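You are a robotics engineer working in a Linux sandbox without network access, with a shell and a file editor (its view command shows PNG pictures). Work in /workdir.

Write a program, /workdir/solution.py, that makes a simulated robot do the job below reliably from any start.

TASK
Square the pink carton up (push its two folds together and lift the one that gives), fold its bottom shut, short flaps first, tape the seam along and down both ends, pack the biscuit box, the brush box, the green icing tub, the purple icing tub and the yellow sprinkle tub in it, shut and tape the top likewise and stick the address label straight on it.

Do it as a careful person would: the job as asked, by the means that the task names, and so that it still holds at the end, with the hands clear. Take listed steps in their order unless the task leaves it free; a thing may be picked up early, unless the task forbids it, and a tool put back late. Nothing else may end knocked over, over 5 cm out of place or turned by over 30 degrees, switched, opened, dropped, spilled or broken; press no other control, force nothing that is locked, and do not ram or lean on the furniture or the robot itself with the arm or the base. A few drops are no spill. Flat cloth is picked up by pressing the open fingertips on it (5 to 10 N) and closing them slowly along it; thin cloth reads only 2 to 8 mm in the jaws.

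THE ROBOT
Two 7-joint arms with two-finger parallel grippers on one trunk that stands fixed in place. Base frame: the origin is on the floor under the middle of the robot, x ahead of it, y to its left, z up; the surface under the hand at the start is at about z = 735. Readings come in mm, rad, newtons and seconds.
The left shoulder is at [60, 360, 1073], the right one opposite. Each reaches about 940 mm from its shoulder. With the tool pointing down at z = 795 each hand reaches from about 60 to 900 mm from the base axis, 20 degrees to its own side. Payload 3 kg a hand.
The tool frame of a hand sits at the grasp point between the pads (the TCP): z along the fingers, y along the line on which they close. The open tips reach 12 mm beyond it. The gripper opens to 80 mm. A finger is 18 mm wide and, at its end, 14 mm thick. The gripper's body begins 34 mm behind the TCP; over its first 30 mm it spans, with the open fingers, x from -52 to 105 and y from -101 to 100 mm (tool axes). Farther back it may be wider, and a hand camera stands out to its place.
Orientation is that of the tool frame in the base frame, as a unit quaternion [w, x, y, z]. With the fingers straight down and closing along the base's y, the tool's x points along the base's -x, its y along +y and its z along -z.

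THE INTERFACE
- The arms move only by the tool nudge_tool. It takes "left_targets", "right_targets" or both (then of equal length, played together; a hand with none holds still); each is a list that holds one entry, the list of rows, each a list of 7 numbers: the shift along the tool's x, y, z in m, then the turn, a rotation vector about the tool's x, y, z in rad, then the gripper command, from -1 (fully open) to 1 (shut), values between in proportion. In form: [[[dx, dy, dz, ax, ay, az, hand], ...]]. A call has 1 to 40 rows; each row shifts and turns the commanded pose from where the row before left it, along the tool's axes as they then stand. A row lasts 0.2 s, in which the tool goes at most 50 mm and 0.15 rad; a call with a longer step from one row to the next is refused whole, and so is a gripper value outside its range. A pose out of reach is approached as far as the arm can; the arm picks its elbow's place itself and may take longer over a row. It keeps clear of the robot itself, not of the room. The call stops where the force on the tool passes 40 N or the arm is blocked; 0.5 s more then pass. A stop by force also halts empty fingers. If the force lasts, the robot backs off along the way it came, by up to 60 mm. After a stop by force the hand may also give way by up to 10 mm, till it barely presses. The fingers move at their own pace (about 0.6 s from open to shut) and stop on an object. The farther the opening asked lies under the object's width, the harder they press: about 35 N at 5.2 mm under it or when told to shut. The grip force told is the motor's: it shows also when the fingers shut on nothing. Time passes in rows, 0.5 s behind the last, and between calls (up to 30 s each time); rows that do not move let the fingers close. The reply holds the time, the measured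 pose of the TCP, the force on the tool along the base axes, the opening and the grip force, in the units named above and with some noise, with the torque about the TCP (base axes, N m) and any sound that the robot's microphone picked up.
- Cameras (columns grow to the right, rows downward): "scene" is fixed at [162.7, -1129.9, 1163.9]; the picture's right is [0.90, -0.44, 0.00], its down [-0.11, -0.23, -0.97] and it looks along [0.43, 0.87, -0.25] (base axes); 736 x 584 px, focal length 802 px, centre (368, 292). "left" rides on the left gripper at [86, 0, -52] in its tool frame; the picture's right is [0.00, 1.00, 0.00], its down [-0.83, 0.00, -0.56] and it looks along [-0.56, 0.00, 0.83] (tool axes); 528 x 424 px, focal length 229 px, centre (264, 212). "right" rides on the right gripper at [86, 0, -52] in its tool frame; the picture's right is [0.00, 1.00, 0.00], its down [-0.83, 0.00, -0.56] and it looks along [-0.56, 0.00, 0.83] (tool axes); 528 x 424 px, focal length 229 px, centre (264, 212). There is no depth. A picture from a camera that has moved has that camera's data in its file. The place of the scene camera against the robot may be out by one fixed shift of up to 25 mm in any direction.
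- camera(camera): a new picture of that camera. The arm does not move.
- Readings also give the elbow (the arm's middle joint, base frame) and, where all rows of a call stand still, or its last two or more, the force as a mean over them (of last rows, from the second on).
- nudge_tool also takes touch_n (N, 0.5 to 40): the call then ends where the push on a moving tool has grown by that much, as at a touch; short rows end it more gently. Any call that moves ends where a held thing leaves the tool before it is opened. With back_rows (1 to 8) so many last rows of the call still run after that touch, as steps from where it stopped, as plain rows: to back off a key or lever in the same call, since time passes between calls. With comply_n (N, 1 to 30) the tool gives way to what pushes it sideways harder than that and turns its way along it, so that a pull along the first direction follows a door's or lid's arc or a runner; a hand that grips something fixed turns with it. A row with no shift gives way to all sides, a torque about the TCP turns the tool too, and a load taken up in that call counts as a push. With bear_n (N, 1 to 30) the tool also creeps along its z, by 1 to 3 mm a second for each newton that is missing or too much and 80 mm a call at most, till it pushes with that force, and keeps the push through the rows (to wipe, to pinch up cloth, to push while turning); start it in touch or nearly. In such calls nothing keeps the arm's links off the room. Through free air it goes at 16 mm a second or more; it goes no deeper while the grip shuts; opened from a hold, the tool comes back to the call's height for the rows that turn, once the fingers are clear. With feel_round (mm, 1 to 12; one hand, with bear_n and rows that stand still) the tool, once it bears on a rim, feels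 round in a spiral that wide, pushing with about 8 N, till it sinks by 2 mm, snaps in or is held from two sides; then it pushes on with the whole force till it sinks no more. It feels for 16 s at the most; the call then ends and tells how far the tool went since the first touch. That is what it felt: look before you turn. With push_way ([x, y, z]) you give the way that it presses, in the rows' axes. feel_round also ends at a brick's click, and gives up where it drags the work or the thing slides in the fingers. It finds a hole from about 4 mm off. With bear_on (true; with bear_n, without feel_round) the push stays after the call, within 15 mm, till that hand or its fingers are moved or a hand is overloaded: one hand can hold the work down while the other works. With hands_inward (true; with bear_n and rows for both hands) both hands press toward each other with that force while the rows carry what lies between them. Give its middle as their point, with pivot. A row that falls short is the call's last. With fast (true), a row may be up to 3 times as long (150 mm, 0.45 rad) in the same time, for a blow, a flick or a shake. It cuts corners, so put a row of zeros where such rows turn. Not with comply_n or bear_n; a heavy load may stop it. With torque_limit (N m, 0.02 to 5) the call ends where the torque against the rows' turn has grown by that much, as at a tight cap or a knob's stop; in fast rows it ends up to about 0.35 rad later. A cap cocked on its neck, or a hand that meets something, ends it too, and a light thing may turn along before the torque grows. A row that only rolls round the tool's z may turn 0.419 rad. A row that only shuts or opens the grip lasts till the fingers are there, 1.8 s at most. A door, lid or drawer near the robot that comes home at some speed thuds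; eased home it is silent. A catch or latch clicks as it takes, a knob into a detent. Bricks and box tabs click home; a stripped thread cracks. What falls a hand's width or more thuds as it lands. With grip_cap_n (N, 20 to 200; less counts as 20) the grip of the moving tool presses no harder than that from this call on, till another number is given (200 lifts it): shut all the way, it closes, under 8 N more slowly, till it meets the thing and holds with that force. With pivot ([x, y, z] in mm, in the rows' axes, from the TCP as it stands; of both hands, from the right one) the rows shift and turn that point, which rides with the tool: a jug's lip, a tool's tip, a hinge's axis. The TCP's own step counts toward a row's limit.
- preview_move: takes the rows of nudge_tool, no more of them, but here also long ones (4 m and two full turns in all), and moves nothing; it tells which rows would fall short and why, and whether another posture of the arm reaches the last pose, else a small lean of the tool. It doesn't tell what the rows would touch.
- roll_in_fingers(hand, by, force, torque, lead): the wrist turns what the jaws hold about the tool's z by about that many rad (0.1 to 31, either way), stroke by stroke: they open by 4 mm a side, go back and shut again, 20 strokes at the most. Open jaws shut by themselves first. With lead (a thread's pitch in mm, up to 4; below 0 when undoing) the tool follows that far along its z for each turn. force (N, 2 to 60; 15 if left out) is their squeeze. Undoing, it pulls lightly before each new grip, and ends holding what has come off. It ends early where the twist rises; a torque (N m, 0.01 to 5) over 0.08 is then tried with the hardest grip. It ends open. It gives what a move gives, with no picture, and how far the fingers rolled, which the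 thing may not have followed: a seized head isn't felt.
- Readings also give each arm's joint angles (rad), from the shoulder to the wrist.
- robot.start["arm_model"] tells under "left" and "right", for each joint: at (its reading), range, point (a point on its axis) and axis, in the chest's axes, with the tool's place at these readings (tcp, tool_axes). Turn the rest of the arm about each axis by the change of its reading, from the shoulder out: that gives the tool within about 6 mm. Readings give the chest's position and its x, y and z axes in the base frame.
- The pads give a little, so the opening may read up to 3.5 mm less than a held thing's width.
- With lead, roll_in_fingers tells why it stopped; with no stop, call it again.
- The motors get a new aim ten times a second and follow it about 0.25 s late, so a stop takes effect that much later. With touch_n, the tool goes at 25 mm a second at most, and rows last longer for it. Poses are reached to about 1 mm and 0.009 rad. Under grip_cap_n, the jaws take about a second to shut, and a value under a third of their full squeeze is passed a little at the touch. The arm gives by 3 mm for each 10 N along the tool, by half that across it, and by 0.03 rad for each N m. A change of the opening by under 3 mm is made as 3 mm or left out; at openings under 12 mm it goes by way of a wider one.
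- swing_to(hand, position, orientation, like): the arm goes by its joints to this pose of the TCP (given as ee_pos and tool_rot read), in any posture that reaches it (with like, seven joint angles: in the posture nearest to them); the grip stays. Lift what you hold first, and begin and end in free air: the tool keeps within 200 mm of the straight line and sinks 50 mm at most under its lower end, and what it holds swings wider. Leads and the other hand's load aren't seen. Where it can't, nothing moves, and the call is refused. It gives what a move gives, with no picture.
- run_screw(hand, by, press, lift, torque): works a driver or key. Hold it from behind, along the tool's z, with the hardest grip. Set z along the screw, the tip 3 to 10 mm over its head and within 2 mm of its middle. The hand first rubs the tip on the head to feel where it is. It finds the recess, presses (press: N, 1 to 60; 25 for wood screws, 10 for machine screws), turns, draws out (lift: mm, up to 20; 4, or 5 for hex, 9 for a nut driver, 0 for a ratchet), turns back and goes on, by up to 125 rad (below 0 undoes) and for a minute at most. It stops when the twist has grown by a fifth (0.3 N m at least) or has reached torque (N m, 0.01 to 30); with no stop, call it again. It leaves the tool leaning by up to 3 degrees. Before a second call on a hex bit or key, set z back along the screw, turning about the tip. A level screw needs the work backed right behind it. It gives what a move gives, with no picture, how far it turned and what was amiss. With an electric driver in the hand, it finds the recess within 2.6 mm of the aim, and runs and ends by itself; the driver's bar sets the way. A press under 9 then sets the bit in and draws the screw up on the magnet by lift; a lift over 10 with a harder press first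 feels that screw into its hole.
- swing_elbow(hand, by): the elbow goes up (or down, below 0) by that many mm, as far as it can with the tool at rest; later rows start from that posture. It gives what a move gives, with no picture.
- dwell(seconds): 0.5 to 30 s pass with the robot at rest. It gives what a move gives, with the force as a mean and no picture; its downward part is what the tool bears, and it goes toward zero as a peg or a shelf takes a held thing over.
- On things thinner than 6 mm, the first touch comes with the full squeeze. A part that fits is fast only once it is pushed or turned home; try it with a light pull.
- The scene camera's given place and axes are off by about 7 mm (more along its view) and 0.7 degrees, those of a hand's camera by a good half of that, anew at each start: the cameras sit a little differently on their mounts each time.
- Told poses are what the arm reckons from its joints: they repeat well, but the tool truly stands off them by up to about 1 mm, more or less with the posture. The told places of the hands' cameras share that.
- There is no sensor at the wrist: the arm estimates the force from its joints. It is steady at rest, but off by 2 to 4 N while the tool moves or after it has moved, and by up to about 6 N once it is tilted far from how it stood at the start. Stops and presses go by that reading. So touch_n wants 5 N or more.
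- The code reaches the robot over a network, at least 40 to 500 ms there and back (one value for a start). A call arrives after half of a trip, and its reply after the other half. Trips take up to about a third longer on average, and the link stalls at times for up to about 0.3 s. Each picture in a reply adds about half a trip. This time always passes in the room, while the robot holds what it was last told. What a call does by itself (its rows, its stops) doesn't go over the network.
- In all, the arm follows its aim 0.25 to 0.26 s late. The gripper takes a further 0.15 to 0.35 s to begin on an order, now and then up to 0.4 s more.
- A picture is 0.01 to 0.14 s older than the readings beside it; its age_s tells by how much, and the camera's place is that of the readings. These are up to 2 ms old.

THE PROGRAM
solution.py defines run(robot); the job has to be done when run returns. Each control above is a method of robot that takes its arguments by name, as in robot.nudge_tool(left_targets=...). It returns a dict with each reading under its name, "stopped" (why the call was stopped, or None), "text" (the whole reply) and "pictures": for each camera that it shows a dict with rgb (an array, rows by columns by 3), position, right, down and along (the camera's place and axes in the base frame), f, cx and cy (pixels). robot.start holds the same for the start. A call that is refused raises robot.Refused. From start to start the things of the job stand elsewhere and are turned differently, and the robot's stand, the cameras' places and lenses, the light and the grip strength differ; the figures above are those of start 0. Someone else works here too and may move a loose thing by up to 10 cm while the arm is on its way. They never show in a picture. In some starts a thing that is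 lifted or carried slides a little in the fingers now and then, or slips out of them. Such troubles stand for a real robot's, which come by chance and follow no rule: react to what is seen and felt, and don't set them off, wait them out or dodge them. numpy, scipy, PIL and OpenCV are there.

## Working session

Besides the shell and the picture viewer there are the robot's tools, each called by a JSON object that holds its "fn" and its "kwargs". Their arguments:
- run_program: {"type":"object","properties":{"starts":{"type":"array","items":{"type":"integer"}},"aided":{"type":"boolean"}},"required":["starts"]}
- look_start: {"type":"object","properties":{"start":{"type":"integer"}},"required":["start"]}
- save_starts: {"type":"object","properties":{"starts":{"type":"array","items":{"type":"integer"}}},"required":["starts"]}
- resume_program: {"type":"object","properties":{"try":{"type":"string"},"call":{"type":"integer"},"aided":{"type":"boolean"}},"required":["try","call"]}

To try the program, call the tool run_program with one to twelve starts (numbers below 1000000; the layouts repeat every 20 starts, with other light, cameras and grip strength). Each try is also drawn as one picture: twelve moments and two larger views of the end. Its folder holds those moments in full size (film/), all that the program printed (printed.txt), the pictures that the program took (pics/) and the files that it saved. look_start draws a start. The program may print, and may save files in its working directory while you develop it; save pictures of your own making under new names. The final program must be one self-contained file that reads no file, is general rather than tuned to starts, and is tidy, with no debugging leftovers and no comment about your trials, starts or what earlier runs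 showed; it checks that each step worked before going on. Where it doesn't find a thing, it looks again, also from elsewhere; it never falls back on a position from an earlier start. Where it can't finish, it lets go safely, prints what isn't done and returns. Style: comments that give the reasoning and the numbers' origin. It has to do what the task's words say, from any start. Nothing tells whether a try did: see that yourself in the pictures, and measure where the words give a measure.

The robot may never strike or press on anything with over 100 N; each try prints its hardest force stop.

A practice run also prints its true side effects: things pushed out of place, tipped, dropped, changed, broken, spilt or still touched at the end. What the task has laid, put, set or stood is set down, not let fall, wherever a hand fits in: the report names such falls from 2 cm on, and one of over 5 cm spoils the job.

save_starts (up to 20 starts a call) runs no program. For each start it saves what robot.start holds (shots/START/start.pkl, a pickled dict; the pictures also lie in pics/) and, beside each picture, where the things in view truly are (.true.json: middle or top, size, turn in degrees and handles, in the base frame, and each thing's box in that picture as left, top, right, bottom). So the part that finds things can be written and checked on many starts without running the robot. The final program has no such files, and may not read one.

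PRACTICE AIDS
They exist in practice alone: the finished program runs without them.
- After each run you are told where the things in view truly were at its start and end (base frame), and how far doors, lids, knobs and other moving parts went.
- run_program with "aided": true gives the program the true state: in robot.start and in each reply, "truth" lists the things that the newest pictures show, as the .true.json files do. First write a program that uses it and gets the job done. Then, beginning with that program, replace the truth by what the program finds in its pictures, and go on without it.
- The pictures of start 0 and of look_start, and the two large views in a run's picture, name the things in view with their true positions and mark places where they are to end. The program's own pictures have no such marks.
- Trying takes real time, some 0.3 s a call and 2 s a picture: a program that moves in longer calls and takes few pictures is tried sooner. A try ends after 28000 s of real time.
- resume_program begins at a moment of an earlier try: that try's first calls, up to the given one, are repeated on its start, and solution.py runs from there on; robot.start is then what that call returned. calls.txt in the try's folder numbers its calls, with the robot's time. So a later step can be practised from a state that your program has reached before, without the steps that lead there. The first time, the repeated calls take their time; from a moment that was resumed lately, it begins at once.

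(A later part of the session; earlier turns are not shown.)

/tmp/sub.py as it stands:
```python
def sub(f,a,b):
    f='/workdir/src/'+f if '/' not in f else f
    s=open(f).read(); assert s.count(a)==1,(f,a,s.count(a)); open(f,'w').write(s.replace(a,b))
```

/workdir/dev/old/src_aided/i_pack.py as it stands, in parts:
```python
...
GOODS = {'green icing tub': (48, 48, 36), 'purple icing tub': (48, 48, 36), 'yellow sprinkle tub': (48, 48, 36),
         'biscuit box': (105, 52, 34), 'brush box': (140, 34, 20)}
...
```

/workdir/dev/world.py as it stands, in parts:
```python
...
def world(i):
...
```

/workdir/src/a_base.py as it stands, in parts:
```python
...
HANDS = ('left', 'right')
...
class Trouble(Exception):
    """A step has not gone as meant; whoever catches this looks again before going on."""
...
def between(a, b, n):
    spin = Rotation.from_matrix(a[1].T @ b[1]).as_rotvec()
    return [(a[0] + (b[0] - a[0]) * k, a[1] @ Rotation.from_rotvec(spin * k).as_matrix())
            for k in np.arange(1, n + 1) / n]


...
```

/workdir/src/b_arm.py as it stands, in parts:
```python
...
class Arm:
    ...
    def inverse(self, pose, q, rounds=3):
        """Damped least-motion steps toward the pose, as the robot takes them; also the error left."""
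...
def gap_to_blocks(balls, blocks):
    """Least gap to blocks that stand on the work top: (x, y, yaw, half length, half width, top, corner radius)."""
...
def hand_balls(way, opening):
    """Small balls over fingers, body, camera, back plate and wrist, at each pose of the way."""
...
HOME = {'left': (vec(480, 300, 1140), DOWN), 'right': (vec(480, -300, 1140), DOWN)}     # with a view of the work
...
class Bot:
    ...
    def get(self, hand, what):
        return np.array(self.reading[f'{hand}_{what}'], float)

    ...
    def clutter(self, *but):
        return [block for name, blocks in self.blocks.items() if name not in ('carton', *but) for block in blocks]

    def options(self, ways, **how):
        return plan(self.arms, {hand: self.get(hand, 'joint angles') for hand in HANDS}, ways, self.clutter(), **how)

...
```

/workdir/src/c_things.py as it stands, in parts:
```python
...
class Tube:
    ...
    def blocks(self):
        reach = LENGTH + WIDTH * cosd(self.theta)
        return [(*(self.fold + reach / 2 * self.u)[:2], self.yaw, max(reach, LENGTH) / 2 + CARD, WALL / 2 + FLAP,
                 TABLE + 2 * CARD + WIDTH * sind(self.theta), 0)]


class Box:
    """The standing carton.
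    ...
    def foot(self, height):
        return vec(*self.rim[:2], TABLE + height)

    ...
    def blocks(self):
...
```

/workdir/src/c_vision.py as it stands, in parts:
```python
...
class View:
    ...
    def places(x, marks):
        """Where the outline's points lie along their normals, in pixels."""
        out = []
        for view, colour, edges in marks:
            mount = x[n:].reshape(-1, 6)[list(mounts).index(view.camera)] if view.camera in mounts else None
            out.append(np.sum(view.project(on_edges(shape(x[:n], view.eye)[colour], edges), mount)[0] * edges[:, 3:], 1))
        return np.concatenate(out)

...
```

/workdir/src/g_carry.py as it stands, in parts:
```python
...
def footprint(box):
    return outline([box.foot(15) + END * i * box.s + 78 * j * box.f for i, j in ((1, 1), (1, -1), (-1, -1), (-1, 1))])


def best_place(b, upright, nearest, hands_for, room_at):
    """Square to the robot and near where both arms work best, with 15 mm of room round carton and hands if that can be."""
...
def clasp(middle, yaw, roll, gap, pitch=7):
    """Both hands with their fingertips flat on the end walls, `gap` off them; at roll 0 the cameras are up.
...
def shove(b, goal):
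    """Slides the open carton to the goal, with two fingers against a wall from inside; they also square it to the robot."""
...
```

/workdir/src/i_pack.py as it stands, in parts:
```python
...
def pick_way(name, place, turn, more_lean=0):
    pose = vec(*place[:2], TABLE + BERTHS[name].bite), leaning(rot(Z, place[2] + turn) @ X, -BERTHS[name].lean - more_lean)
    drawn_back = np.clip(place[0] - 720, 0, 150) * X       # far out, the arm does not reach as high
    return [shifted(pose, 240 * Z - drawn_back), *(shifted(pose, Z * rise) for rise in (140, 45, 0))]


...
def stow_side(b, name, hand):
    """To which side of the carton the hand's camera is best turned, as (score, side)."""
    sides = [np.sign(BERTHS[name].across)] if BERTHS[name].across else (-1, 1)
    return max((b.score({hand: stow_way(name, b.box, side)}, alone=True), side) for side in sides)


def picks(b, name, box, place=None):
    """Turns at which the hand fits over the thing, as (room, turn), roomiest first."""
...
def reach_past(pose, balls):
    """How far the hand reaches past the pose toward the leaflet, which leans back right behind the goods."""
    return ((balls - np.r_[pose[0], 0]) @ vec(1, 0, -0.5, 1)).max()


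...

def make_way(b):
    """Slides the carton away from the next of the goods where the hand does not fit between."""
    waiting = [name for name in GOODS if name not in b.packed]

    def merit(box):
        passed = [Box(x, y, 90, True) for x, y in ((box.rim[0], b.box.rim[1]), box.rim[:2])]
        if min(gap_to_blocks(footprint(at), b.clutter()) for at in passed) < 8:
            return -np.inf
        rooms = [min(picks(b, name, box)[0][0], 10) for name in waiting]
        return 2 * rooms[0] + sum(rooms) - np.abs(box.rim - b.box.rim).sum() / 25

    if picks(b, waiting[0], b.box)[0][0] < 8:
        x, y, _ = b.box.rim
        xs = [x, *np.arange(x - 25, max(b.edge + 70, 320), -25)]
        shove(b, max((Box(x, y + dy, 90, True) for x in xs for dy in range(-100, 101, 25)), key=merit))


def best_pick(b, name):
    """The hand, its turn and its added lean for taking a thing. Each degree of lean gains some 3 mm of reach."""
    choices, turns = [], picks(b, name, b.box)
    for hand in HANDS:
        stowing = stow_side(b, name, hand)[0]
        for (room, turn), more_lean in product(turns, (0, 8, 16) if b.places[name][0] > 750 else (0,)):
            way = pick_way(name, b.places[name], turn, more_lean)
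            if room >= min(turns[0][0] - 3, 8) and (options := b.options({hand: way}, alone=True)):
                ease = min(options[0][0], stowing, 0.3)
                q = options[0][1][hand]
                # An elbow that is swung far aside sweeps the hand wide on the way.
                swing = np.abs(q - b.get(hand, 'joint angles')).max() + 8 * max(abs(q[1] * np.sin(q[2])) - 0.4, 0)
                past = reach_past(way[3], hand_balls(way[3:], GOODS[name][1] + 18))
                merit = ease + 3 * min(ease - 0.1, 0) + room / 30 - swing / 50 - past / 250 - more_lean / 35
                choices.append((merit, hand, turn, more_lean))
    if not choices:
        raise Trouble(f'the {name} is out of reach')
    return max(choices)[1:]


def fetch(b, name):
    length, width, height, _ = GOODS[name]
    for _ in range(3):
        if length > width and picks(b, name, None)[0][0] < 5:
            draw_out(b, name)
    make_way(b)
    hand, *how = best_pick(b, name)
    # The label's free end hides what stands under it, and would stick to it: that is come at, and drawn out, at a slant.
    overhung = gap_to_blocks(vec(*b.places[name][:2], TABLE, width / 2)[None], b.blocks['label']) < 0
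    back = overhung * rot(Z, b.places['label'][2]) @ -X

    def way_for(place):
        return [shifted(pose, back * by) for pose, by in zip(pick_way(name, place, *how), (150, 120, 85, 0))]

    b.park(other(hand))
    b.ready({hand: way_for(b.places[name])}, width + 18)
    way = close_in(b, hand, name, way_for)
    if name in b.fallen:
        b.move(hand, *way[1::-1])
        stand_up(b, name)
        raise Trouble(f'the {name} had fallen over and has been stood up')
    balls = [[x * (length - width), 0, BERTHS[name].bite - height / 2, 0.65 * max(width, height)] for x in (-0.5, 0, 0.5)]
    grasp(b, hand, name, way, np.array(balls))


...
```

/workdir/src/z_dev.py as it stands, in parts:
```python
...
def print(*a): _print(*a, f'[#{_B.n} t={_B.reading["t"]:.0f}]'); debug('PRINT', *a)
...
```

```bash
cd /workdir; cat src/b_arm.py; cat /tmp/l5.py
```

```text
# ---------------------------------------------------------------- the arms

class Arm:
    """One arm's kinematics from robot.start['arm_model'], for many postures at once."""

    LINK_RADII = vec(65, 70, 60, 58, 36, 50, 55)       # upper arm, elbow, then along the forearm
    # Balls (x, y, z, radius; tool axes) that wrap the wrist, the gripper's body, its camera and the fingers.
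    HAND = np.array([[0, 0, -240, 46], [0, 0, -207, 52], [0, 0, -160, 46], [0, 0, -115, 44]]
                    + [[0, y, -110, 28] for y in (-62, 62)] + [[0, y, -66, 33] for y in (-72, -36, 0, 36, 72)]
                    + [[86, 0, -52, 20], [55, 0, -78, 12], [-36, 0, -66, 18]] + [[0, y, -5, 18] for y in (-45, 45)], float)
    WRIST, GRIPPER, FINGERS, LOAD = 7, 11, 21, 23      # where each part begins among the balls of the whole arm
    STRETCHED = vec(-9, -9, -9, 0.65, -9, -9, -9)      # with less bend in the elbow, under 3 mm of reach are left

    def __init__(self, model, chest, side):
        self.side = side
        self.zero, self.limits = np.array(model['at']), np.array(model['range'])
        self.points, self.axes = np.array(model['point']) + chest, np.array([unit(a) for a in model['axis']])
        self.tcp, self.tool = np.array(model['tcp']) + chest, np.array(model['tool_axes']).T
        self.cross = np.array([np.cross(np.eye(3), a) for a in self.axes])
        self.load = np.zeros((0, 4))                   # balls round what the hand holds

    def forward(self, q):
        d = (q - self.zero)[:, :, None, None]
        turns = np.eye(3) + np.sin(d) * self.cross + (1 - np.cos(d)) * (self.cross @ self.cross)
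        R, t = np.tile(np.eye(3), (len(q), 1, 1)), np.zeros((len(q), 3))
        points, axes = np.empty((len(q), 7, 3)), np.empty((len(q), 7, 3))
        for i in range(7):
            points[:, i], axes[:, i] = R @ self.points[i] + t, R @ self.axes[i]
            R = R @ turns[:, i]
            t = points[:, i] - R @ self.points[i]
        return R @ self.tcp + t, R @ self.tool, points, axes

    def inverse(self, pose, q, rounds=3):
        """Damped least-motion steps toward the pose, as the robot takes them; also the error left."""
        for k in range(rounds + 1):
            p, R, points, axes = self.forward(q)
            e = np.hstack([(pose[0] - p) / 300, Rotation.from_matrix(pose[1] @ R.transpose(0, 2, 1)).as_rotvec()])
            error = np.abs(e).max(1)
            if k == rounds or error.max() < 2e-3:
                return q, error
            J = np.concatenate([np.cross(axes, p[:, None] - points) / 300, axes], 2)
            dq = (J @ np.linalg.solve(J.transpose(0, 2, 1) @ J + 1e-3 * np.eye(6), e[..., None]))[..., 0]
            q = np.clip(q + dq * np.minimum(1, 0.4 / (np.abs(dq).max(1, keepdims=True) + 1e-9)), *self.limits.T)

    def postures(self, pose, now):
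        """Distinct postures that reach the pose, from seeds near the present one and spread widely."""
        rng = np.random.default_rng(0)
        q = rng.uniform([-1.0, -0.6, -1.0, 1.2, -2.3, -0.3, -3.4], [1.4, 1.0, 1.0, 2.8, 2.3, 2.8, 1.9], (90, 7))
        q[0], q[1:20] = now, now + rng.normal(0, 0.3, (19, 7))
        q, error = self.inverse(pose, np.clip(q, *self.limits.T), 40)
        kept = []
        for one in q[error < 3e-3]:
            if all(np.abs(one - other).max() > 0.12 for other in kept):
                kept.append(one)
        return np.array(kept).reshape(-1, 7)

    def follow(self, q, way):
        track = []
        for pose in way:
            q, error = self.inverse(pose, q)
            track.append((q, error))
        return map(np.array, zip(*track))

    def balls(self, q):
        """Balls (x, y, z, radius) round the links, the hand and the load."""
        p, R, points, axes = self.forward(q.reshape(-1, 7))
        elbow, wrist, beam = points[:, 3], points[:, 4], -self.side * 80 * axes[:, 5]
        forearm = 384 * np.sign(np.sum(axes[:, 4] * (wrist - elbow), 1, keepdims=True)) * axes[:, 4]
        links = np.stack([(points[:, 1] + 2 * points[:, 2]) / 3, elbow, wrist - 0.8 * forearm, wrist - 0.55 * forearm,
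                          wrist - 0.28 * forearm + beam, wrist + beam, wrist], 1)
        carried = np.vstack([self.HAND, self.load])
        middles = np.concatenate([links, p[:, None] + carried[:, :3] @ R.transpose(0, 2, 1)], 1)
        radii = np.broadcast_to(np.r_[self.LINK_RADII, carried[:, 3]][:, None], (*middles.shape[:2], 1))
        return np.concatenate([middles, radii], 2).reshape(*q.shape[:-1], -1, 4)


def gap_between(a, b, grippers=False):
    """Least gap between two arms' balls. Grippers and loads, placed on purpose, may be left out against each other."""
    a, b = a[..., :, None, :], b[..., None, :, :]
    gaps = np.linalg.norm(a[..., :3] - b[..., :3], axis=-1) - a[..., 3] - b[..., 3]
    if not grippers:
        gaps[..., Arm.GRIPPER:, Arm.GRIPPER:] = np.inf
    return gaps.min((-1, -2))


def gap_to_blocks(balls, blocks):
    """Least gap to blocks that stand on the work top: (x, y, yaw, half length, half width, top, corner radius)."""
    x, y, z, r = np.moveaxis(balls, -1, 0)
    gaps = np.full(x.shape, 500.0)
    for bx, by, yaw, length, width, top, corner in blocks:
        along, across = (x - bx) * cosd(yaw) + (y - by) * sind(yaw), (y - by) * cosd(yaw) - (x - bx) * sind(yaw)
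        along, across = np.abs(along) - length + corner, np.abs(across) - width + corner
        aside = np.hypot(np.maximum(along, 0), np.maximum(across, 0)) + np.minimum(np.maximum(along, across), 0) - corner
        inside = np.minimum(np.maximum(aside, z - top), 0)
        gaps = np.minimum(gaps, np.hypot(np.maximum(aside, 0), np.maximum(z - top, 0)) + inside)
    return (gaps - r).min(-1)


def hand_balls(way, opening):
    """Small balls over fingers, body, camera, back plate and wrist, at each pose of the way."""
    shape = np.array([[0, side * (opening / 2 + y), z, 9] for side in (1, -1) for y, z in ((6, 4), (9, -10), (14, -25))]
                     + [[x, y, z, r] for wide, z, r in ((14, -40, 6), (22, -70, 10), (18, -95, 10)) for x in (wide, -wide)
                        for y in np.linspace(r - 101, 101 - r, 11)]
                     + [[92, 0, -61, 21], [55, 0, -78, 10]] + [[-48, y, z, 5] for y in (14, -14) for z in (-55, -84)]
                     + Arm.HAND[Arm.HAND[:, 2] < -100].tolist())
    return np.vstack([np.c_[p + shape[:, :3] @ R.T, shape[:, 3]] for p, R in way])


def gap_to_room(balls, blocks):
    """Least gap to the wall on the left, to the trunk and, for the links, to what stands on the work top."""
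    x, y, z, r = np.moveaxis(balls, -1, 0)
    links = (np.minimum(510 - y, z - TABLE) - r)[..., :Arm.WRIST]      # they stray from the plan by up to 25 mm
    return np.min([(np.minimum(535 - y, np.hypot(x + 20, y) - 115) - r).min(-1), links.min(-1),
                   gap_to_blocks(balls[..., :Arm.WRIST, :], blocks)], 0)


def plan(arms, now, ways, blocks, stay=(), alone=False):
    """Postures to begin the ways in, best first, as (score, {hand: joint angles}).

    The robot keeps its posture along rows, so the start has to suit the whole way. The score is the
    least of: room to the joints' limits in rad, gaps in 100 mm, and a penalty for poses out of reach.
    Hands in `stay` keep the posture they have; with `alone` the other arm will be out of the way.
    """
    ways, found = filled(ways, 40, 0.15), {}
    for hand, arm in arms.items():
        if hand not in ways:
            found[hand] = now[hand][None], np.ones(1), np.zeros(1), arm.balls(now[hand][None])[None]
            continue
        q = now[hand][None] if hand in stay else arm.postures(ways[hand][0], now[hand])
        if not len(q):
            return []
        track, error = arm.follow(q, ways[hand])
        balls = arm.balls(track)
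        room = np.minimum(track - np.maximum(arm.limits[:, 0], Arm.STRETCHED), arm.limits[:, 1] - track).min((0, 2))
        score = np.min([room - 10 * np.maximum(error.max(0) - 0.01, 0), gap_to_room(balls, blocks).min(0) / 100,
                        (balls[:, :, 1, 2].min(0) - 1050) / 300], 0)
        # With the first and third axes in line, the robot shares the turn between them up to 0.65 rad otherwise than asked.
        in_line = np.abs(q[:, 1]) < 0.1
        score = np.where(np.abs(q[:, None] - q).max(2) <= 0.65 * np.outer(in_line, in_line), score, np.inf).min(1)
        # A short swing that does not dip on its way from rest, a smooth track and an upright elbow are liked.
        heights = arm.forward(np.linspace(arm.zero, q, 6).reshape(-1, 7))[0][:, 2].reshape(6, -1)
        cost = (0.02 * np.linalg.norm(q - now[hand], axis=1) + np.maximum(heights[::5].min(0) - heights.min(0) - 30, 0) / 300
                + 0.1 * np.abs(np.diff(track, axis=0, append=track[-1:])).max((0, 2))
                + 0.03 * np.abs(track[:, :, [0, 2]]).mean((0, 2)))
        best = np.argsort(cost - np.minimum(score, 0.35))[:12]
        found[hand] = q[best], score[best], cost[best], balls[::2, best]
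    (ql, sl, cl, bl), (qr, sr, cr, br) = found['left'], found['right']
    apart = 1 if alone else gap_between(bl[:, :, None], br[:, None]).min(0) / 100
    scores = np.array(np.broadcast_arrays(sl[:, None], sr, apart))
    score = scores.min(0)
    merit = np.minimum(score, 0.3) + 0.5 * np.minimum(scores, 0.35).sum(0) - cl[:, None] - cr
    order = zip(*np.unravel_index(np.argsort(-merit, axis=None), merit.shape))
    return [(score[i, j], {'left': ql[i], 'right': qr[j]}) for i, j in order]


Hold = namedtuple('Hold', 'name place grip')       # a thing, where it stood, and the hand's pose that took it there
HOME = {'left': (vec(480, 300, 1140), DOWN), 'right': (vec(480, -300, 1140), DOWN)}     # with a view of the work
PARK = {'left': (vec(580, 420, 1200), DOWN), 'right': (vec(580, -420, 1200), DOWN)}     # out of the other's way


def other(hand):
    return HANDS[hand == 'left']


class Bot:
    """The robot, moved by poses in the base frame, and what it knows of the work."""

    def __init__(self, robot):
        self.robot, self.reading, self.heard = robot, dict(robot.start), Counter()
        chest = np.array(robot.start['chest position'])
        self.arms = {hand: Arm(robot.start['arm_model'][hand], chest, side) for hand, side in zip(HANDS, (1, -1))}
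        self.aim = {hand: self.pose(hand) for hand in HANDS}
        self.opening = {hand: 80 for hand in HANDS}
        self.mounts, self.casts, self.lessons = {camera: np.zeros(6) for camera in CAMERAS}, {}, 0
        self.tube = self.box = self.edge = None        # the carton lying or standing; the work top's near edge
        self.places, self.blocks = {}, {}              # what stands about, by name: (x, y, yaw) and the room it takes
        self.held, self.packed = {}, []                # a Hold by hand; what has gone into or onto the carton
        self.taken, self.fallen = {}, {}               # where things were first taken; which way fallen tubs' lids point
        self.gun_place = None                          # where the tape gun is to be put back, while it is away

    def get(self, hand, what):
        return np.array(self.reading[f'{hand}_{what}'], float)

    def pose(self, hand):
        w, x, y, z = self.get(hand, 'tool_rot')
        return self.get(hand, 'ee_pos'), Rotation.from_quat([x, y, z, w]).as_matrix()

    def balls(self, hand):
        return self.arms[hand].balls(self.get(hand, 'joint angles'))

    def call(self, control, **arguments):
        try:
            reply = getattr(self.robot, control)(**arguments)
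        except self.robot.Refused as refusal:
            raise Refusal(f'{control} refused: {refusal}')
        self.reading.update(reply)
        for sounds in re.findall(r'heard: (.*)', reply['text']):
            self.heard.update(sounds.split(', '))
        if slip := re.search(r'(left|right) hand\): the held thing left', reply['stopped'] or ''):
            self.aim = {hand: self.pose(hand) for hand in HANDS}
            raise Trouble(f'the {self.unload(slip[1])} has slipped out of the hand')
        return reply

    def go(self, ways, step=40, turn=0.13, still=0, jaws=None, **options):
        """Follows the ways by rows of at most `step` mm and `turn` rad, then rests for `still` rows.

        Returns True where a touch that was asked for ended the move; any other stop is a Trouble.
        """
        ways = filled({hand: [self.aim[hand], *way] for hand, way in ways.items()}, step, turn)
        rows = {}
        for hand, way in ways.items():
            way += way[-1:] * still
            if jaws is not None:
                self.opening[hand] = jaws
            rows[hand] = [[*map(float, R.T @ (q - p) / 1000), *map(float, Rotation.from_matrix(R.T @ Q).as_rotvec()),
                           float(1 - self.opening[hand] / 40)] for (p, R), (q, Q) in zip(way, way[1:])]
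        for i in range(0, len(rows[hand]), 40):
            reply = self.call('nudge_tool', **{f'{hand}_targets': [rows[hand][i:i + 40]] for hand in ways}, **options)
            if reply['stopped'] or 'out of reach' in reply['text']:
                self.aim.update({hand: self.pose(hand) for hand in ways})
                if reply['stopped'] and 'touch_n' in options:
                    return True
                raise Trouble(reply['stopped'] or 'a pose was out of reach')
        self.aim.update({hand: way[-1] for hand, way in ways.items()})
        return False

    def move(self, hand, *way, **how):
        return self.go({hand: way}, **how)

    def shift(self, hand, by, **how):
        return self.move(hand, shifted(self.aim[hand], by), **how)

    def jaws(self, hand, opening, still=4, **options):
        self.move(hand, self.aim[hand], jaws=opening, still=still, **options)

    def take(self, hand, name, width, balls):
        """Shuts the jaws on a thing; lets go again unless they read about its width. `balls` wrap it, in tool axes."""
        opening = self.opening[hand]
        self.jaws(hand, 0)
        if not -5 < self.get(hand, 'grip_width') - width < 3:          # the pads give by up to 3.5 mm
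            self.jaws(hand, opening)
            raise Trouble(f'the {name} is not between the fingers')
        self.held[hand], self.arms[hand].load = Hold(name, self.places[name], self.aim[hand]), balls
        self.taken.setdefault(name, self.places[name])
        del self.blocks[name]

    def check_hold(self, hand):
        if self.get(hand, 'grip_width') < 8:
            raise Trouble(f'the {self.unload(hand)} has slipped out of the hand')

    def unload(self, hand):
        """Notes that the hand is empty, and tells what it held."""
        self.arms[hand].load = np.zeros((0, 4))
        return self.held.pop(hand).name if hand in self.held else 'load'

    def let_go(self, hand, opening):
        self.jaws(hand, opening)
        self.unload(hand)

    def drag(self, hand, start, end):
        """Slides a flat thing under the two fingertips, which press on it with some 10 N."""
        self.move(hand, shifted(start, 20 * Z))
        if not self.move(hand, shifted(start, -6 * Z), step=4, touch_n=7):
            raise Trouble('the fingertips meet nothing')
        down = (self.aim[hand][0][2] - start[0][2] - 3.5) * Z
        self.move(hand, shifted(start, down), shifted(end, down), step=5, turn=0.03, still=2)
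        self.move(hand, shifted(end, 200 * Z))

    def dwell(self, seconds):
        self.call('dwell', seconds=seconds)

    def clutter(self, *but):
        return [block for name, blocks in self.blocks.items() if name not in ('carton', *but) for block in blocks]

    def options(self, ways, **how):
        return plan(self.arms, {hand: self.get(hand, 'joint angles') for hand in HANDS}, ways, self.clutter(), **how)

    def score(self, ways, **how):
        options = self.options(ways, **how)
        return options[0][0] if options else -9

    def ready(self, ways, jaws=None, stay=(), alone=False):
        """Swings to the first poses of the ways, in postures that suit the whole of them."""
        firsts = {hand: way[0] for hand, way in ways.items() if hand not in stay}
        for _ in range(3):
            options = self.options(ways, stay=stay, alone=alone)
            if not options:
                raise Trouble('no posture reaches the place')
            if jaws is not None and any(self.opening[hand] != jaws for hand in firsts):
                self.go({hand: [self.aim[hand]] for hand in firsts}, jaws=jaws)
            self.travel(firsts, options)
            # The robot may land in another posture than was asked for; a further, short swing mends that.
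            wanted, got = options[0][0], self.score(ways, stay=HANDS, alone=alone)
            if got > min(wanted, 0.15) - 0.05:
                return
        if got < min(wanted, 0) - 0.1:
            raise Trouble('the arms do not get into postures that suit')

    def travel(self, poses, options):
        """Swings the hands to these poses, in the best of the postures that have a clear route, else any route."""
        refused = {hand: [] for hand in poses}
        options = options[:1] * 2 + options[:40]           # the best posture is worth more than one route
        good = [(-10, posture) for score, posture in options[:10] if score > min(options[0][0], 0.12) - 0.02]
        for least, posture in good + [(-np.inf, posture) for _, posture in options]:
            waiting = [hand for hand, pose in poses.items() if steps_between(self.aim[hand], pose, 2, 0.02) > 1
                       or np.abs(posture[hand] - self.get(hand, 'joint angles')).max() > 0.05]
            while waiting:
                routes = [(*self.route(hand, poses[hand], posture[hand], refused[hand]), hand) for hand in waiting]
                gap, route, hand = max(routes, key=lambda r: r[0])
                if gap < least or not all(r[1] for r in routes):
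                    break
                if not all(self.leg(hand, *leg, gap, refused[hand]) for leg in route):
                    break
                waiting.remove(hand)
            else:
                return
        raise Trouble('the arms find no way to their places')

    def route(self, hand, pose, posture, refused):
        """The least gap on the best route there, and its swings as (pose, posture); none of them has been refused yet.

        A swing goes evenly by the joints. Where that is not clear, it is made higher up or by way of the rest pose.
        """
        arm, now = self.arms[hand], self.get(hand, 'joint angles')
        neighbour, blocks = self.balls(other(hand)), self.clutter() + self.blocks.get('carton', [])

        def leg(pose, near):
            return pose, arm.inverse(pose, near[None], 20)[0][0]

        def gap(route):
            stops = [now] + [q for _, q in route]
            gaps = [25]
            for a, b in zip(stops, stops[1:]):
                track = np.linspace(a, b, 16)[1:-1]
                balls, heights = arm.balls(track), arm.forward(np.vstack([a, b, track]))[0][:, 2]
                gaps += [gap_to_blocks(balls, blocks).min(), gap_between(balls, neighbour, True).min(),
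                         gap_to_room(balls, blocks).min() + 15, heights[2:].min() - heights[:2].min() + 60]
            return min(gaps)

        def untried(route):
            stops = [now] + [q for _, q in route]
            return all(np.abs(np.r_[a, b] - ends).max() > 0.1 for a, b in zip(stops, stops[1:]) for ends in refused)

        goal, rest = (pose, posture), leg(HOME[hand], arm.zero)
        up = leg(shifted(self.aim[hand], np.clip(1260 - self.aim[hand][0][2], 0, 110) * Z), now)
        over = leg(shifted(pose, 110 * Z), posture)
        routes = [[rest, goal], [up, rest, goal]]
        if all(np.abs(posture - ends[7:]).max() > 0.5 for ends in refused):
            routes += [[goal], [up, goal]]
        routes += [[*route[:-1], over, goal] for route in routes]
        if np.abs(rest[1] - now).max() < 0.1:
            routes = [[leg for leg in route if leg is not rest] for route in routes]
        return max(((gap(route), route) for route in routes if untried(route)), key=lambda r: r[0] - 2 * len(r[1]),
                   default=(0, []))

    def leg(self, hand, pose, posture, gap, refused):
        """One leg of a route. The robot does not always find a distant posture: a clear leg is then made in short swings."""
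        now = self.get(hand, 'joint angles')
        stops = np.linspace(now, posture, int(np.abs(posture - now).max() / 0.3) + 2)[1:]
        poses = [*zip(*self.arms[hand].forward(stops)[:2])][:-1] + [pose]
        if self.swing(hand, pose, posture) or gap > 10 and all(self.swing(hand, *stop) for stop in zip(poses, stops)):
            return True
        refused.append(np.r_[now, posture])
        return False

    def swing(self, hand, pose, posture):
        x, y, z, w = map(float, Rotation.from_matrix(pose[1]).as_quat())
        try:
            reply = self.call('swing_to', hand=hand, position=pose[0].tolist(), orientation=[w, x, y, z],
                              like=posture.tolist())
        except Refusal:
            return False
        self.aim[hand] = self.pose(hand)
        if reply['stopped']:
            raise Trouble(reply['stopped'])
        return True

    def withdraw(self):
        """Lifts the hands straight up out of whatever they are in: empty ones first, and of those the higher one."""
        self.aim = {hand: self.pose(hand) for hand in HANDS}
        clear = max([TABLE + 200] + [block[5] + 70 for block in self.blocks.get('carton', [])])
        for _ in range(2):
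            for hand in sorted(HANDS, key=lambda hand: (hand in self.held, -self.aim[hand][0][2])):
                with suppress(Trouble):                    # as high as it goes; the swing from there checks its way
                    self.lift(hand, clear + 130 * (hand in self.held))
            self.part_arms()

    def lift(self, hand, height):
        """Straight up toward this height, as far as the other arm leaves room."""
        arm, rises = self.arms[hand], np.arange(0, max(height - self.aim[hand][0][2], 0) + 10, 15)
        track, _ = arm.follow(self.get(hand, 'joint angles')[None], [shifted(self.aim[hand], rise * Z) for rise in rises])
        gaps = gap_between(arm.balls(track[:, 0]), self.balls(other(hand)), True)
        if rise := rises[np.logical_and.accumulate(gaps > min(gaps[0] - 2, 10))][-1]:
            self.shift(hand, rise * Z, step=15)

    def part_arms(self):
        """Where the arms are too close for a swing, steps one hand at a time the way that frees them most."""
        def gaps(hand, by):
            arm, blocks = self.arms[hand], self.clutter() + self.blocks.get('carton', [])
            q, error = arm.inverse(shifted(self.aim[hand], by), self.get(hand, 'joint angles')[None], 10)
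            balls = arm.balls(q[0])
            room = min(gap_to_blocks(balls, blocks), gap_to_room(balls, blocks), 20) - 1e3 * error[0]
            return gap_between(balls, self.balls(other(hand)), True), room

        def merit(hand, by):
            (apart, room), (_, before) = gaps(hand, by), gaps(hand, 0 * by)
            return apart + 2 * min(room - before, 0)

        steps = [(hand, 30 * unit(by)) for hand in HANDS for by in (X, -X, Y, -Y, Z, X + Z, Z - X, Y + Z, Z - Y)]
        for _ in range(8):
            if gaps('left', 0 * Z)[0] < 35:
                with suppress(Trouble):
                    self.shift(*max(steps, key=lambda step: merit(*step)), step=10)

    def rest(self, places, *hands):
        """Swings the hands to their places of rest, HOME or PARK."""
        away = [hand for hand in hands or HANDS if steps_between(self.aim[hand], places[hand], 5, 0.1) > 1]
        if away:
            self.ready({hand: [places[hand]] for hand in away})

    def home(self, *hands):
        self.rest(HOME, *hands)

    def park(self, *hands):
        self.rest(PARK, *hands)
exec(open('/workdir/dev/world.py').read())
np.set_printoptions(precision=2)
def ray(f,u,v,z=735):
    c=json.load(open(f)); d=np.array(c['along'])+np.array(c['right'])*(u-c['cx'])/c['f']+np.array(c['down'])*(v-c['cy'])/c['f']; p=np.array(c['position']); return (p+d*(z-p[2])/d[2]).round()
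f='/workdir/runs/091_start417/pics/325_left.json'; print(ray(f,339,22),ray(f,307,280),ray(f,296,10,0))
b=world(17); print(b.missing)
for n,p in {'biscuit box':(807,80,-101),'brush box':(802,-70,-102),'purple icing tub':(621,229,0),'yellow sprinkle tub':(536,241,0),'label':(748,239,18)}.items(): note(b,n,vec(*p))
b.blocks.pop('green icing tub'); b.box=Box(572,-52,88,True,0,(-72,-71,-70,-72)); b.blocks['carton']=b.box.blocks()
name='purple icing tub'
for h in HANDS:
    q=b.arms[h].inverse(HOME[h],b.arms[h].zero[None],30)[0][0]; b.reading[h+'_joint angles']=q; b.aim[h]=HOME[h]
print(best_pick(b,name))
for turn in (135,150,165,-30,-45,-15):
    way=pick_way(name,b.places[name],turn); print(turn,way[0][1][:,0].round(2))
way=pick_way(name,b.places[name],-30)
arm=b.arms['left']
for s,q in b.options({'left':way},alone=True)[:12]:
    tr,e=arm.follow(q['left'][None],filled({'l':way},40,.15)['l']); B=arm.balls(tr[:,0])
    print(round(s,2),q['left'],'->',tr[-1,0],(B[:,:7,1]+B[:,:7,3]).max(1).round())
print('----')
for room,turn in picks(b,name,b.box):
    way=pick_way(name,b.places[name],turn)
    print(turn,round(room),[round(b.score({h:way},alone=True),2) for h in HANDS], 'no box',[round(r) for r,t in picks(b,name,None) if t==turn])
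print([stow_side(b,name,h) for h in HANDS])
```

```bash
cd /workdir; cp src/i_pack.py /tmp/i_pack_v2.py; cat > /tmp/p1.py <<'EOF'
exec(open('/tmp/sub.py').read())
sub('i_pack.py', '''def make_way(b):
    """Slides the carton away from the next of the goods where the hand does not fit between."""
    waiting = [name for name in GOODS if name not in b.packed]

    def merit(box):
        passed = [Box(x, y, 90, True) for x, y in ((box.rim[0], b.box.rim[1]), box.rim[:2])]
        if min(gap_to_blocks(footprint(at), b.clutter()) for at in passed) < 8:
            return -np.inf
        rooms = [min(picks(b, name, box)[0][0], 10) for name in waiting]
        return 2 * rooms[0] + sum(rooms) - np.abs(box.rim - b.box.rim).sum() / 25

    if picks(b, waiting[0], b.box)[0][0] < 8:
        x, y, _ = b.box.rim
        xs = [x, *np.arange(x - 25, max(b.edge + 70, 320), -25)]
        shove(b, max((Box(x, y + dy, 90, True) for x in xs for dy in range(-100, 101, 25)), key=merit))


def best_pick(b, name):
    """The hand, its turn and its added lean for taking a thing. Each degree of lean gains some 3 mm of reach."""
    choices, turns = [], picks(b, name, b.box)
    for hand in HANDS:
        stowing = stow_side(b, name, hand)[0]
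        for (room, turn), more_lean in product(turns, (0, 8, 16) if b.places[name][0] > 750 else (0,)):
            way = pick_way(name, b.places[name], turn, more_lean)
            if room >= min(turns[0][0] - 3, 8) and (options := b.options({hand: way}, alone=True)):
                ease = min(options[0][0], stowing, 0.3)
                q = options[0][1][hand]
                # An elbow that is swung far aside sweeps the hand wide on the way.
                swing = np.abs(q - b.get(hand, 'joint angles')).max() + 8 * max(abs(q[1] * np.sin(q[2])) - 0.4, 0)
                past = reach_past(way[3], hand_balls(way[3:], GOODS[name][1] + 18))
                merit = ease + 3 * min(ease - 0.1, 0) + room / 30 - swing / 50 - past / 250 - more_lean / 35
                choices.append((merit, hand, turn, more_lean))
    if not choices:
        raise Trouble(f'the {name} is out of reach')
    return max(choices)[1:]
''', '''Reach = namedtuple('Reach', 'hand turn more_lean score posture')


def reaches(b, name):
    """How the arms can take a thing, leaving the carton aside. Each degree of added lean gains some 3 mm of reach."""
    turns, place, found = picks(b, name, None), b.places[name], []
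    for (room, turn), hand, more_lean in product(turns, HANDS, (0, 8, 16) if place[0] > 750 else (0,)):
        way = pick_way(name, place, turn, more_lean)
        if room >= min(turns[0][0] - 6, 2) and (options := b.options({hand: way}, alone=True)):
            found.append(Reach(hand, turn, more_lean, options[0][0], options[0][1][hand]))
    if not found:
        raise Trouble(f'the {name} is out of reach')
    least = min(max(reach.score for reach in found) - 0.05, -0.1)      # below -0.1 the margins to the room are used up
    return [reach for reach in found if reach.score > least]


def make_way(b, name, turns):
    """Slides the carton away from a thing where the hand does not fit between at any of these turns."""
    later = [good for good in GOODS if good not in (name, *b.packed)]

    def room(box):
        return max(room for room, turn in picks(b, name, box) if turn in turns)

    def merit(box):
        passed = [Box(x, y, 90, True) for x, y in ((box.rim[0], b.box.rim[1]), box.rim[:2])]
        if min(gap_to_blocks(footprint(at), b.clutter()) for at in passed) < 8:
            return -np.inf
        return (3 * min(room(box), 10) + sum(min(picks(b, good, box)[0][0], 10) for good in later)
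                - np.abs(box.rim - b.box.rim).sum() / 25)

    if room(b.box) < 8:
        x, y, _ = b.box.rim
        xs = [x, *np.arange(x - 25, max(b.edge + 70, 320), -25)]
        shove(b, max((Box(x, y + dy, 90, True) for x in xs for dy in range(-100, 101, 25)), key=merit))


def best_reach(b, name, choices):
    """Of those that leave the hand room, the one that suits the arm best, also for stowing the thing."""
    rooms = {turn: room for room, turn in picks(b, name, b.box)}
    stowing = {hand: stow_side(b, name, hand)[0] for hand in HANDS}

    def merit(reach):
        hand, turn, more_lean, score, q = reach
        ease, way = min(score, stowing[hand], 0.3), pick_way(name, b.places[name], turn, more_lean)
        # An elbow that is swung far aside sweeps the hand wide on the way.
        swing = np.abs(q - b.get(hand, 'joint angles')).max() + 8 * max(abs(q[1] * np.sin(q[2])) - 0.4, 0)
        past = reach_past(way[3], hand_balls(way[3:], GOODS[name][1] + 18))
        return ease + 3 * min(ease - 0.1, 0) + rooms[turn] / 30 - swing / 50 - past / 250 - more_lean / 35

    least = min(max(rooms[reach.turn] for reach in choices) - 3, 8)
    return max((reach for reach in choices if rooms[reach.turn] >= least), key=merit)
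''')
sub('i_pack.py', '''    make_way(b)
    hand, *how = best_pick(b, name)
''', '''    make_way(b, name, {reach.turn for reach in reaches(b, name)})
    hand, turn, more_lean, _, _ = best_reach(b, name, reaches(b, name))
''')
sub('i_pack.py', "pick_way(name, place, *how)", "pick_way(name, place, turn, more_lean)")
EOF
python3 /tmp/p1.py; cat dev/world.py; cat src/g_carry.py; grep -n "best_pick\|make_way" src/*.py dev/fake.py | head
```

```text
import sys, glob, json, pickle, time
for f in sorted(glob.glob('/workdir/src/[a-y]_*.py')): exec(open(f).read())
np.set_printoptions(precision=1, suppress=True, linewidth=200)
def heading(v): return np.degrees(np.arctan2(v[1], v[0]))
class Rb:
    def __init__(s,i): s.start=pickle.load(open(f'/workdir/shots/{i%20}/start.pkl','rb'))
def things(i):
    seen={}
    for f in sorted(glob.glob(f'/workdir/shots/{i}/pics/000_*.true.json')):
        for t in json.load(open(f))['things']: seen[t['name']]=t
    for d in sorted(glob.glob(f'/workdir/runs/*_start{i}/looks.jsonl')):
        for l in list(open(d))[:3]:
            l=json.loads(l)
            if l['n']<16:
                for n,t in l['truth'].items(): seen.setdefault(n,t)
    return seen
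def true_tube(T):
    if 'pink carton' in T:
        c = T['pink carton']; u = vec(cosd(c['yaw']), sind(c['yaw']), 0); o = vec(*c['centre'])
    else:
        w = T['pink carton back wall']; v = vec(*w['axis']) * np.sign(w['axis'][0]); u = np.cross(v, Z); o = vec(*w['centre']) - u * 150
    return Tube(*(o - 105 * u)[:2], heading(u), 2)
def world(i):
    b=Bot(Rb(i)); T=things(i); b.missing=[]
    for name in (*GOODS,'tape gun','label'):
        t=T.get({'tape gun': 'red tape gun', 'label': 'address label'}.get(name, name))
        if not t: b.missing.append(name); continue
        note(b,name,vec(*t.get('handles',[t['centre']])[0][:2], t['yaw']+90*(name=='label')))
    b.tube=true_tube(T); b.edge=(b.tube.fold+180*b.tube.u)[0]-150; b.T=T
    return b


# ---------------------------------------------------------------- moving the carton

def footprint(box):
    return outline([box.foot(15) + END * i * box.s + 78 * j * box.f for i, j in ((1, 1), (1, -1), (-1, -1), (-1, 1))])


def best_place(b, upright, nearest, hands_for, room_at):
    """Square to the robot and near where both arms work best, with 15 mm of room round carton and hands if that can be."""
    def merit(box):
        room = min(gap_to_blocks(footprint(box), b.clutter()) - 10, gap_to_blocks(hand_balls(hands_for(box), 80), b.clutter()))
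        return min(room, room_at(box), 15) - np.hypot(box.rim[0] - 510, 1.5 * (box.rim[1] + 45 + 10 * upright)) / 15

    boxes = [Box(x, y, 90, upright, 0, [90] * 4) for x in range(nearest, 640, 10) for y in range(-95, 6, 10) if x > b.edge + 80]
    return Box(*max(boxes, key=merit).numbers()[:3], upright)


def work_place(b, upright):
    """Where the carton is shut and taped. The arms need it at least 440 mm ahead for that."""
    peeling = hand_balls(peel_way(b.places['label'])[1:3], 50)

    def hands_for(box):
        if upright:
            return clasp(box.rim - 14 * Z, 90, 0, 14)
        return clasp(box.foot(146) + 37 * box.f, 90, 30, 14) + clasp(box.top - 75 * Z, 90, 180, 14)

    def room_at(box):
        return min(gap_to_blocks(taping_balls(box), b.blocks['label']), gap_to_blocks(peeling, box.blocks()) if upright else 15)

    return best_place(b, upright, 440, hands_for, room_at)


def clasp(middle, yaw, roll, gap, pitch=7):
    """Both hands with their fingertips flat on the end walls, `gap` off them; at roll 0 the cameras are up.

    Only the tips' flat ends have grip on card, so the hands slope by no more than 7 degrees while they hold.
    """
    s, pitch = vec(cosd(yaw), sind(yaw), 0), pitch * cosd(roll)
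    poses = []
    for out in (s, -s):
        up = rot(s, roll) @ Z
        R = frame(-out * cosd(pitch) - up * sind(pitch), up)
        poses.append((middle + out * (END + gap + 9 * sind(abs(pitch))) - R[:, 2] * TIP, R))
    return poses


def roll_ways(start, end, height=965):
    """Clasps the carton, lifts it, rolls it and sets it down; start and end are (middle, yaw, roll) of the clasp."""
    def at(place, rise, gap, pitch=7):
        return clasp(place[0] + rise * Z, *place[1:], gap, pitch)

    # 5 mm of overlap a side presses with some 15 N; at 965 mm the corners swing clear of the goods.
    rolling = [[a + (b - a) * k for a, b in zip(start, end)] for k in np.linspace(0, 1, 11)]
    stages = {'near': [at(start, 190, 50, 25), at(start, 0, 14)], 'press': [at(start, 0, -5), at(start, 15, -5)],
              'roll': [at(place, height - place[0][2], -5) for place in rolling] + [at(end, 12, -5)],
              'set': [at(end, 0, -5), at(end, 0, 14)], 'away': [at(end, 210, 50, 25)]}
    return {name: paired(moments) for name, moments in stages.items()}


def roll_carton(b, choices_for, goal, opening):
    """Takes the carton to the goal by the best of the ways that `choices_for` makes for it as it is seen."""
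    def merit(stages):
        room = min(gap_to_blocks(hand_balls(way, opening), b.clutter()) for way in joined(stages).values())
        return min(b.score(joined(stages)), 0.15) + min(room, 15) / 100

    choices = choices_for(b.box or b.tube)
    best = max(range(len(choices)), key=lambda k: merit(choices[k]))
    b.ready(joined(choices[best]), opening)
    stages = choices_for(see_carton(b))[best]
    b.go(stages['near'], step=30, turn=0.12)
    b.go(stages['press'], step=5)
    try:
        b.go(stages['roll'], step=25, turn=0.12)
    except Trouble:                                        # it is not left in the air: back the way it came
        ways = joined(stages)
        reached = min(range(2, 16), key=lambda k: steps_between(b.aim['left'], ways['left'][k], 1, 0.005))
        b.go({hand: way[max(reached - 1, 2):0:-1] for hand, way in ways.items()}, step=10, turn=0.08)
        raise
    b.box = goal
    b.go(stages['set'], step=4)
    b.go(stages['away'], step=35, turn=0.12)
    see_carton(b)


def upend(b):
    """Stands the squared tube bottom up.

    The clasp is high and 20 mm toward the bottom flaps, which keeps the hands above the goods at both ends.
    """
    def choice(tube, up, roll):
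        start = tube.fold + (LENGTH / 2 + (up - CARD) * cosd(tube.theta)) * tube.u - 20 * tube.v + up * Z
        end = goal.foot(FLAP + WALL / 2 + 21) + (up - CARD - WIDTH / 2) * goal.f
        return roll_ways((start, tube.yaw + 180, roll), (end, goal.yaw, roll + 90))

    def choices_for(tube):
        return [choice(tube, up, roll) for up in (115, 127) for roll in (-90, -60, -45, -30, -135, -180)]

    if not b.box:
        goal = work_place(b, False)
        roll_carton(b, choices_for, goal, 20)


def turn_over(b):
    """The clasp begins as low as the cameras, which hang down then, allow. The wrists still end lower than the feeder."""
    def choices_for(box):
        return [roll_ways((box.top - 75 * Z, box.yaw, -180), (goal.foot(76), goal.yaw, 0))]

    if not b.box.upright:
        # Nearer than 440 mm the arms get cramped, so the carton goes there only to keep a wrist off something.
        goal = best_place(b, True, 410, lambda box: clasp(box.foot(76), 90, 0, 14), lambda box: 6 if box.rim[0] >= 440 else 2)
        roll_carton(b, choices_for, goal, 80)


def recentre(b):
    """Lifts a carton that has been moved away back to its work place, unless splayed flaps cover its end walls."""
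    def choices_for(box):
        return [roll_ways((box.rim - 14 * Z, box.yaw, 0), (goal.rim - 14 * Z, goal.yaw, 0), box.rim[2])]

    goal = work_place(b, b.box.upright)
    goal.flaps = b.box.flaps
    astray = np.linalg.norm(goal.rim - b.box.rim) > 40 or abs(b.box.yaw - 90) > 12 or b.box.rim[0] < 425
    if astray and min(goal.flaps[side] for side in HANDS) > -15:
        roll_carton(b, choices_for, goal, 80)


def shove(b, goal):
    """Slides the open carton to the goal, with two fingers against a wall from inside; they also square it to the robot."""
    for axis, half in (('f', WIDTH / 2), ('s', LENGTH / 2), ('f', WIDTH / 2)):
        def to_go(box):
            return (goal.rim - box.rim) @ getattr(box, axis) * getattr(box, axis)

        def way_for(box):
            out = unit(to_go(box))
            R = frame(-Z, -rot(Z, goal.yaw - box.yaw) @ out)
            start = box.rim - 11 * Z + (half - 9) * out
            end = start + to_go(box) - 8 * out
            return [(p, R) for p in (start - 12 * out + 120 * Z, start - 12 * out, end + 8 * out, end, end + 120 * Z)]

        if np.linalg.norm(to_go(b.box)) > 12:
            hand = max(HANDS, key=lambda hand: b.score({hand: way_for(b.box)}, alone=True))
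            b.park(other(hand))
            b.ready({hand: way_for(b.box)}, 80)
            way = way_for(see_carton(b))
            b.move(hand, *way[:2], step=20)
            b.box.rim = b.box.rim + to_go(b.box)
            b.move(hand, *way[2:4], step=8)
            b.move(hand, way[4])
            see_carton(b)
src/i_pack.py:154:def make_way(b, name, turns):
src/i_pack.py:196:    make_way(b, name, {reach.turn for reach in reaches(b, name)})
```

```bash
cd /workdir; cat > /tmp/p2.py <<'EOF'
exec(open('/tmp/sub.py').read())
sub('i_pack.py', '''    make_way(b, name, {reach.turn for reach in reaches(b, name)})
    hand, turn, more_lean, _, _ = best_reach(b, name, reaches(b, name))
''', '''    choices = reaches(b, name)
    make_way(b, name, {reach.turn for reach in choices})
    hand, turn, more_lean, _, _ = best_reach(b, name, choices)
''')
EOF
python3 /tmp/p2.py
cat > /tmp/cmp.py <<'EOF'
exec(open('/workdir/dev/world.py').read())
import copy
new=dict(make_way=make_way)
src=open('/tmp/i_pack_v2.py').read()
a=src.index('def make_way'); e=src.index('def fetch')
exec(src[a:e].replace('def make_way','def old_make_way'))
def shove(b,goal):
    if np.linalg.norm(goal.rim-b.box.rim)>12:
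        b.box=Box(*goal.rim[:2],90,True,0,(-72,-71,-70,-72)); b.blocks['carton']=b.box.blocks()
def setup(i):
    b=world(i)
    for h in HANDS:
        q=b.arms[h].inverse(HOME[h],b.arms[h].zero[None],30)[0][0]; b.reading[h+'_joint angles']=q; b.aim[h]=HOME[h]
    goal = best_place(b, True, 410, lambda box: clasp(box.foot(76), 90, 0, 14), lambda box: 6 if box.rim[0] >= 440 else 2)
    b.box=Box(*goal.rim[:2],90,True,0,(-72,-71,-70,-72)); b.blocks['carton']=b.box.blocks()
    return b
for i in map(int,sys.argv[1:]):
    out=[]
    for which in (0,1):
        b=setup(i); row=[]
        if b.missing: print(i,'missing',b.missing)
        for name in GOODS:
            if name in b.missing: continue
            t=time.time()
            if which==0:
                old_make_way(b); hand,turn,ml=best_pick(b,name)
            else:
                ch=reaches(b,name); make_way(b,name,{r.turn for r in ch}); hand,turn,ml,_,_=best_reach(b,name,ch)
            dt=time.time()-t
            room=[r for r,t in picks(b,name,b.box) if t==turn][0]
            row.append((name[:6],tuple(b.box.rim[:2].round().astype(int).tolist()),hand[0],turn,ml,round(room),round(b.score({hand:pick_way(name,b.places[name],turn,ml)},alone=True),2),round(dt)))
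            b.packed.append(name); del b.blocks[name]
        out.append(row)
    for o,n in zip(*out):
        if o[:5]!=n[:5] or n[5]<6 or n[6]<0.05: print(i,o,'->',n if o[:5]!=n[:5] else 'same')
    print(i,'times',[n[-1] for n in out[1]],flush=True)
EOF
(timeout 560 python3 /tmp/cmp.py 0 1 2 3 4 5 6 7 8 9 > /tmp/c1.txt 2>&1 &) ; timeout 560 python3 /tmp/cmp.py 17 10 11 12 13 14 15 16 18 19 > /tmp/c2.txt 2>&1; sleep 5; cat /tmp/c1.txt /tmp/c2.txt
```

```text
0 times [4, 2, 1, 1, 1]
1 ('brush ', (410, -5), 'l', 180, 0, -26, np.float64(0.73), 0) -> same
1 times [2, 2, 2, 0, 0]
2 times [1, 1, 1, 0, 0]
3 times [2, 1, 2, 0, 0]
4 times [1, 1, 2, 0, 0]
5 times [1, 1, 2, 0, 0]
6 ('brush ', (345, 35), 'r', 180, 0, -12, np.float64(0.75), 0) -> same
6 times [3, 1, 2, 0, 0]
7 times [1, 1, 2, 0, 0]
8 times [2, 1, 2, 1, 0]
9 ('brush ', (415, -145), 'r', 0, 0, -19, np.float64(0.64), 0) -> same
9 times [2, 2, 1, 0, 0]
17 ('purple', (570, -55), 'l', 285, 0, 13, np.float64(0.0), 0) -> same
17 ('brush ', (570, 45), 'r', 180, 8, -13, np.float64(0.1), 1) -> same
17 times [4, 1, 2, 1, 1]
10 missing ['tape gun']
10 missing ['tape gun']
10 times [1, 2, 1, 0, 0]
11 ('brush ', (570, 55), 'r', 0, 0, -14, np.float64(0.09), 1) -> same
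11 times [4, 1, 1, 0, 0]
12 missing ['tape gun']
12 missing ['tape gun']
12 times [2, 1, 4, 0, 0]
13 times [1, 1, 2, 0, 0]
14 ('brush ', (410, 15), 'l', 180, 0, -5, np.float64(0.43), 0) -> same
14 times [1, 1, 2, 0, 0]
15 ('biscui', (425, -55), 'l', 180, 0, -5, np.float64(0.19), 0) -> same
15 times [1, 2, 0, 0, 0]
16 missing ['tape gun']
16 missing ['tape gun']
16 times [3, 2, 2, 0, 0]
18 times [2, 1, 1, 0, 0]
19 ('brush ', (440, -40), 'l', 0, 0, -26, np.float64(0.68), 0) -> same
19 times [1, 2, 1, 0, 0]
```

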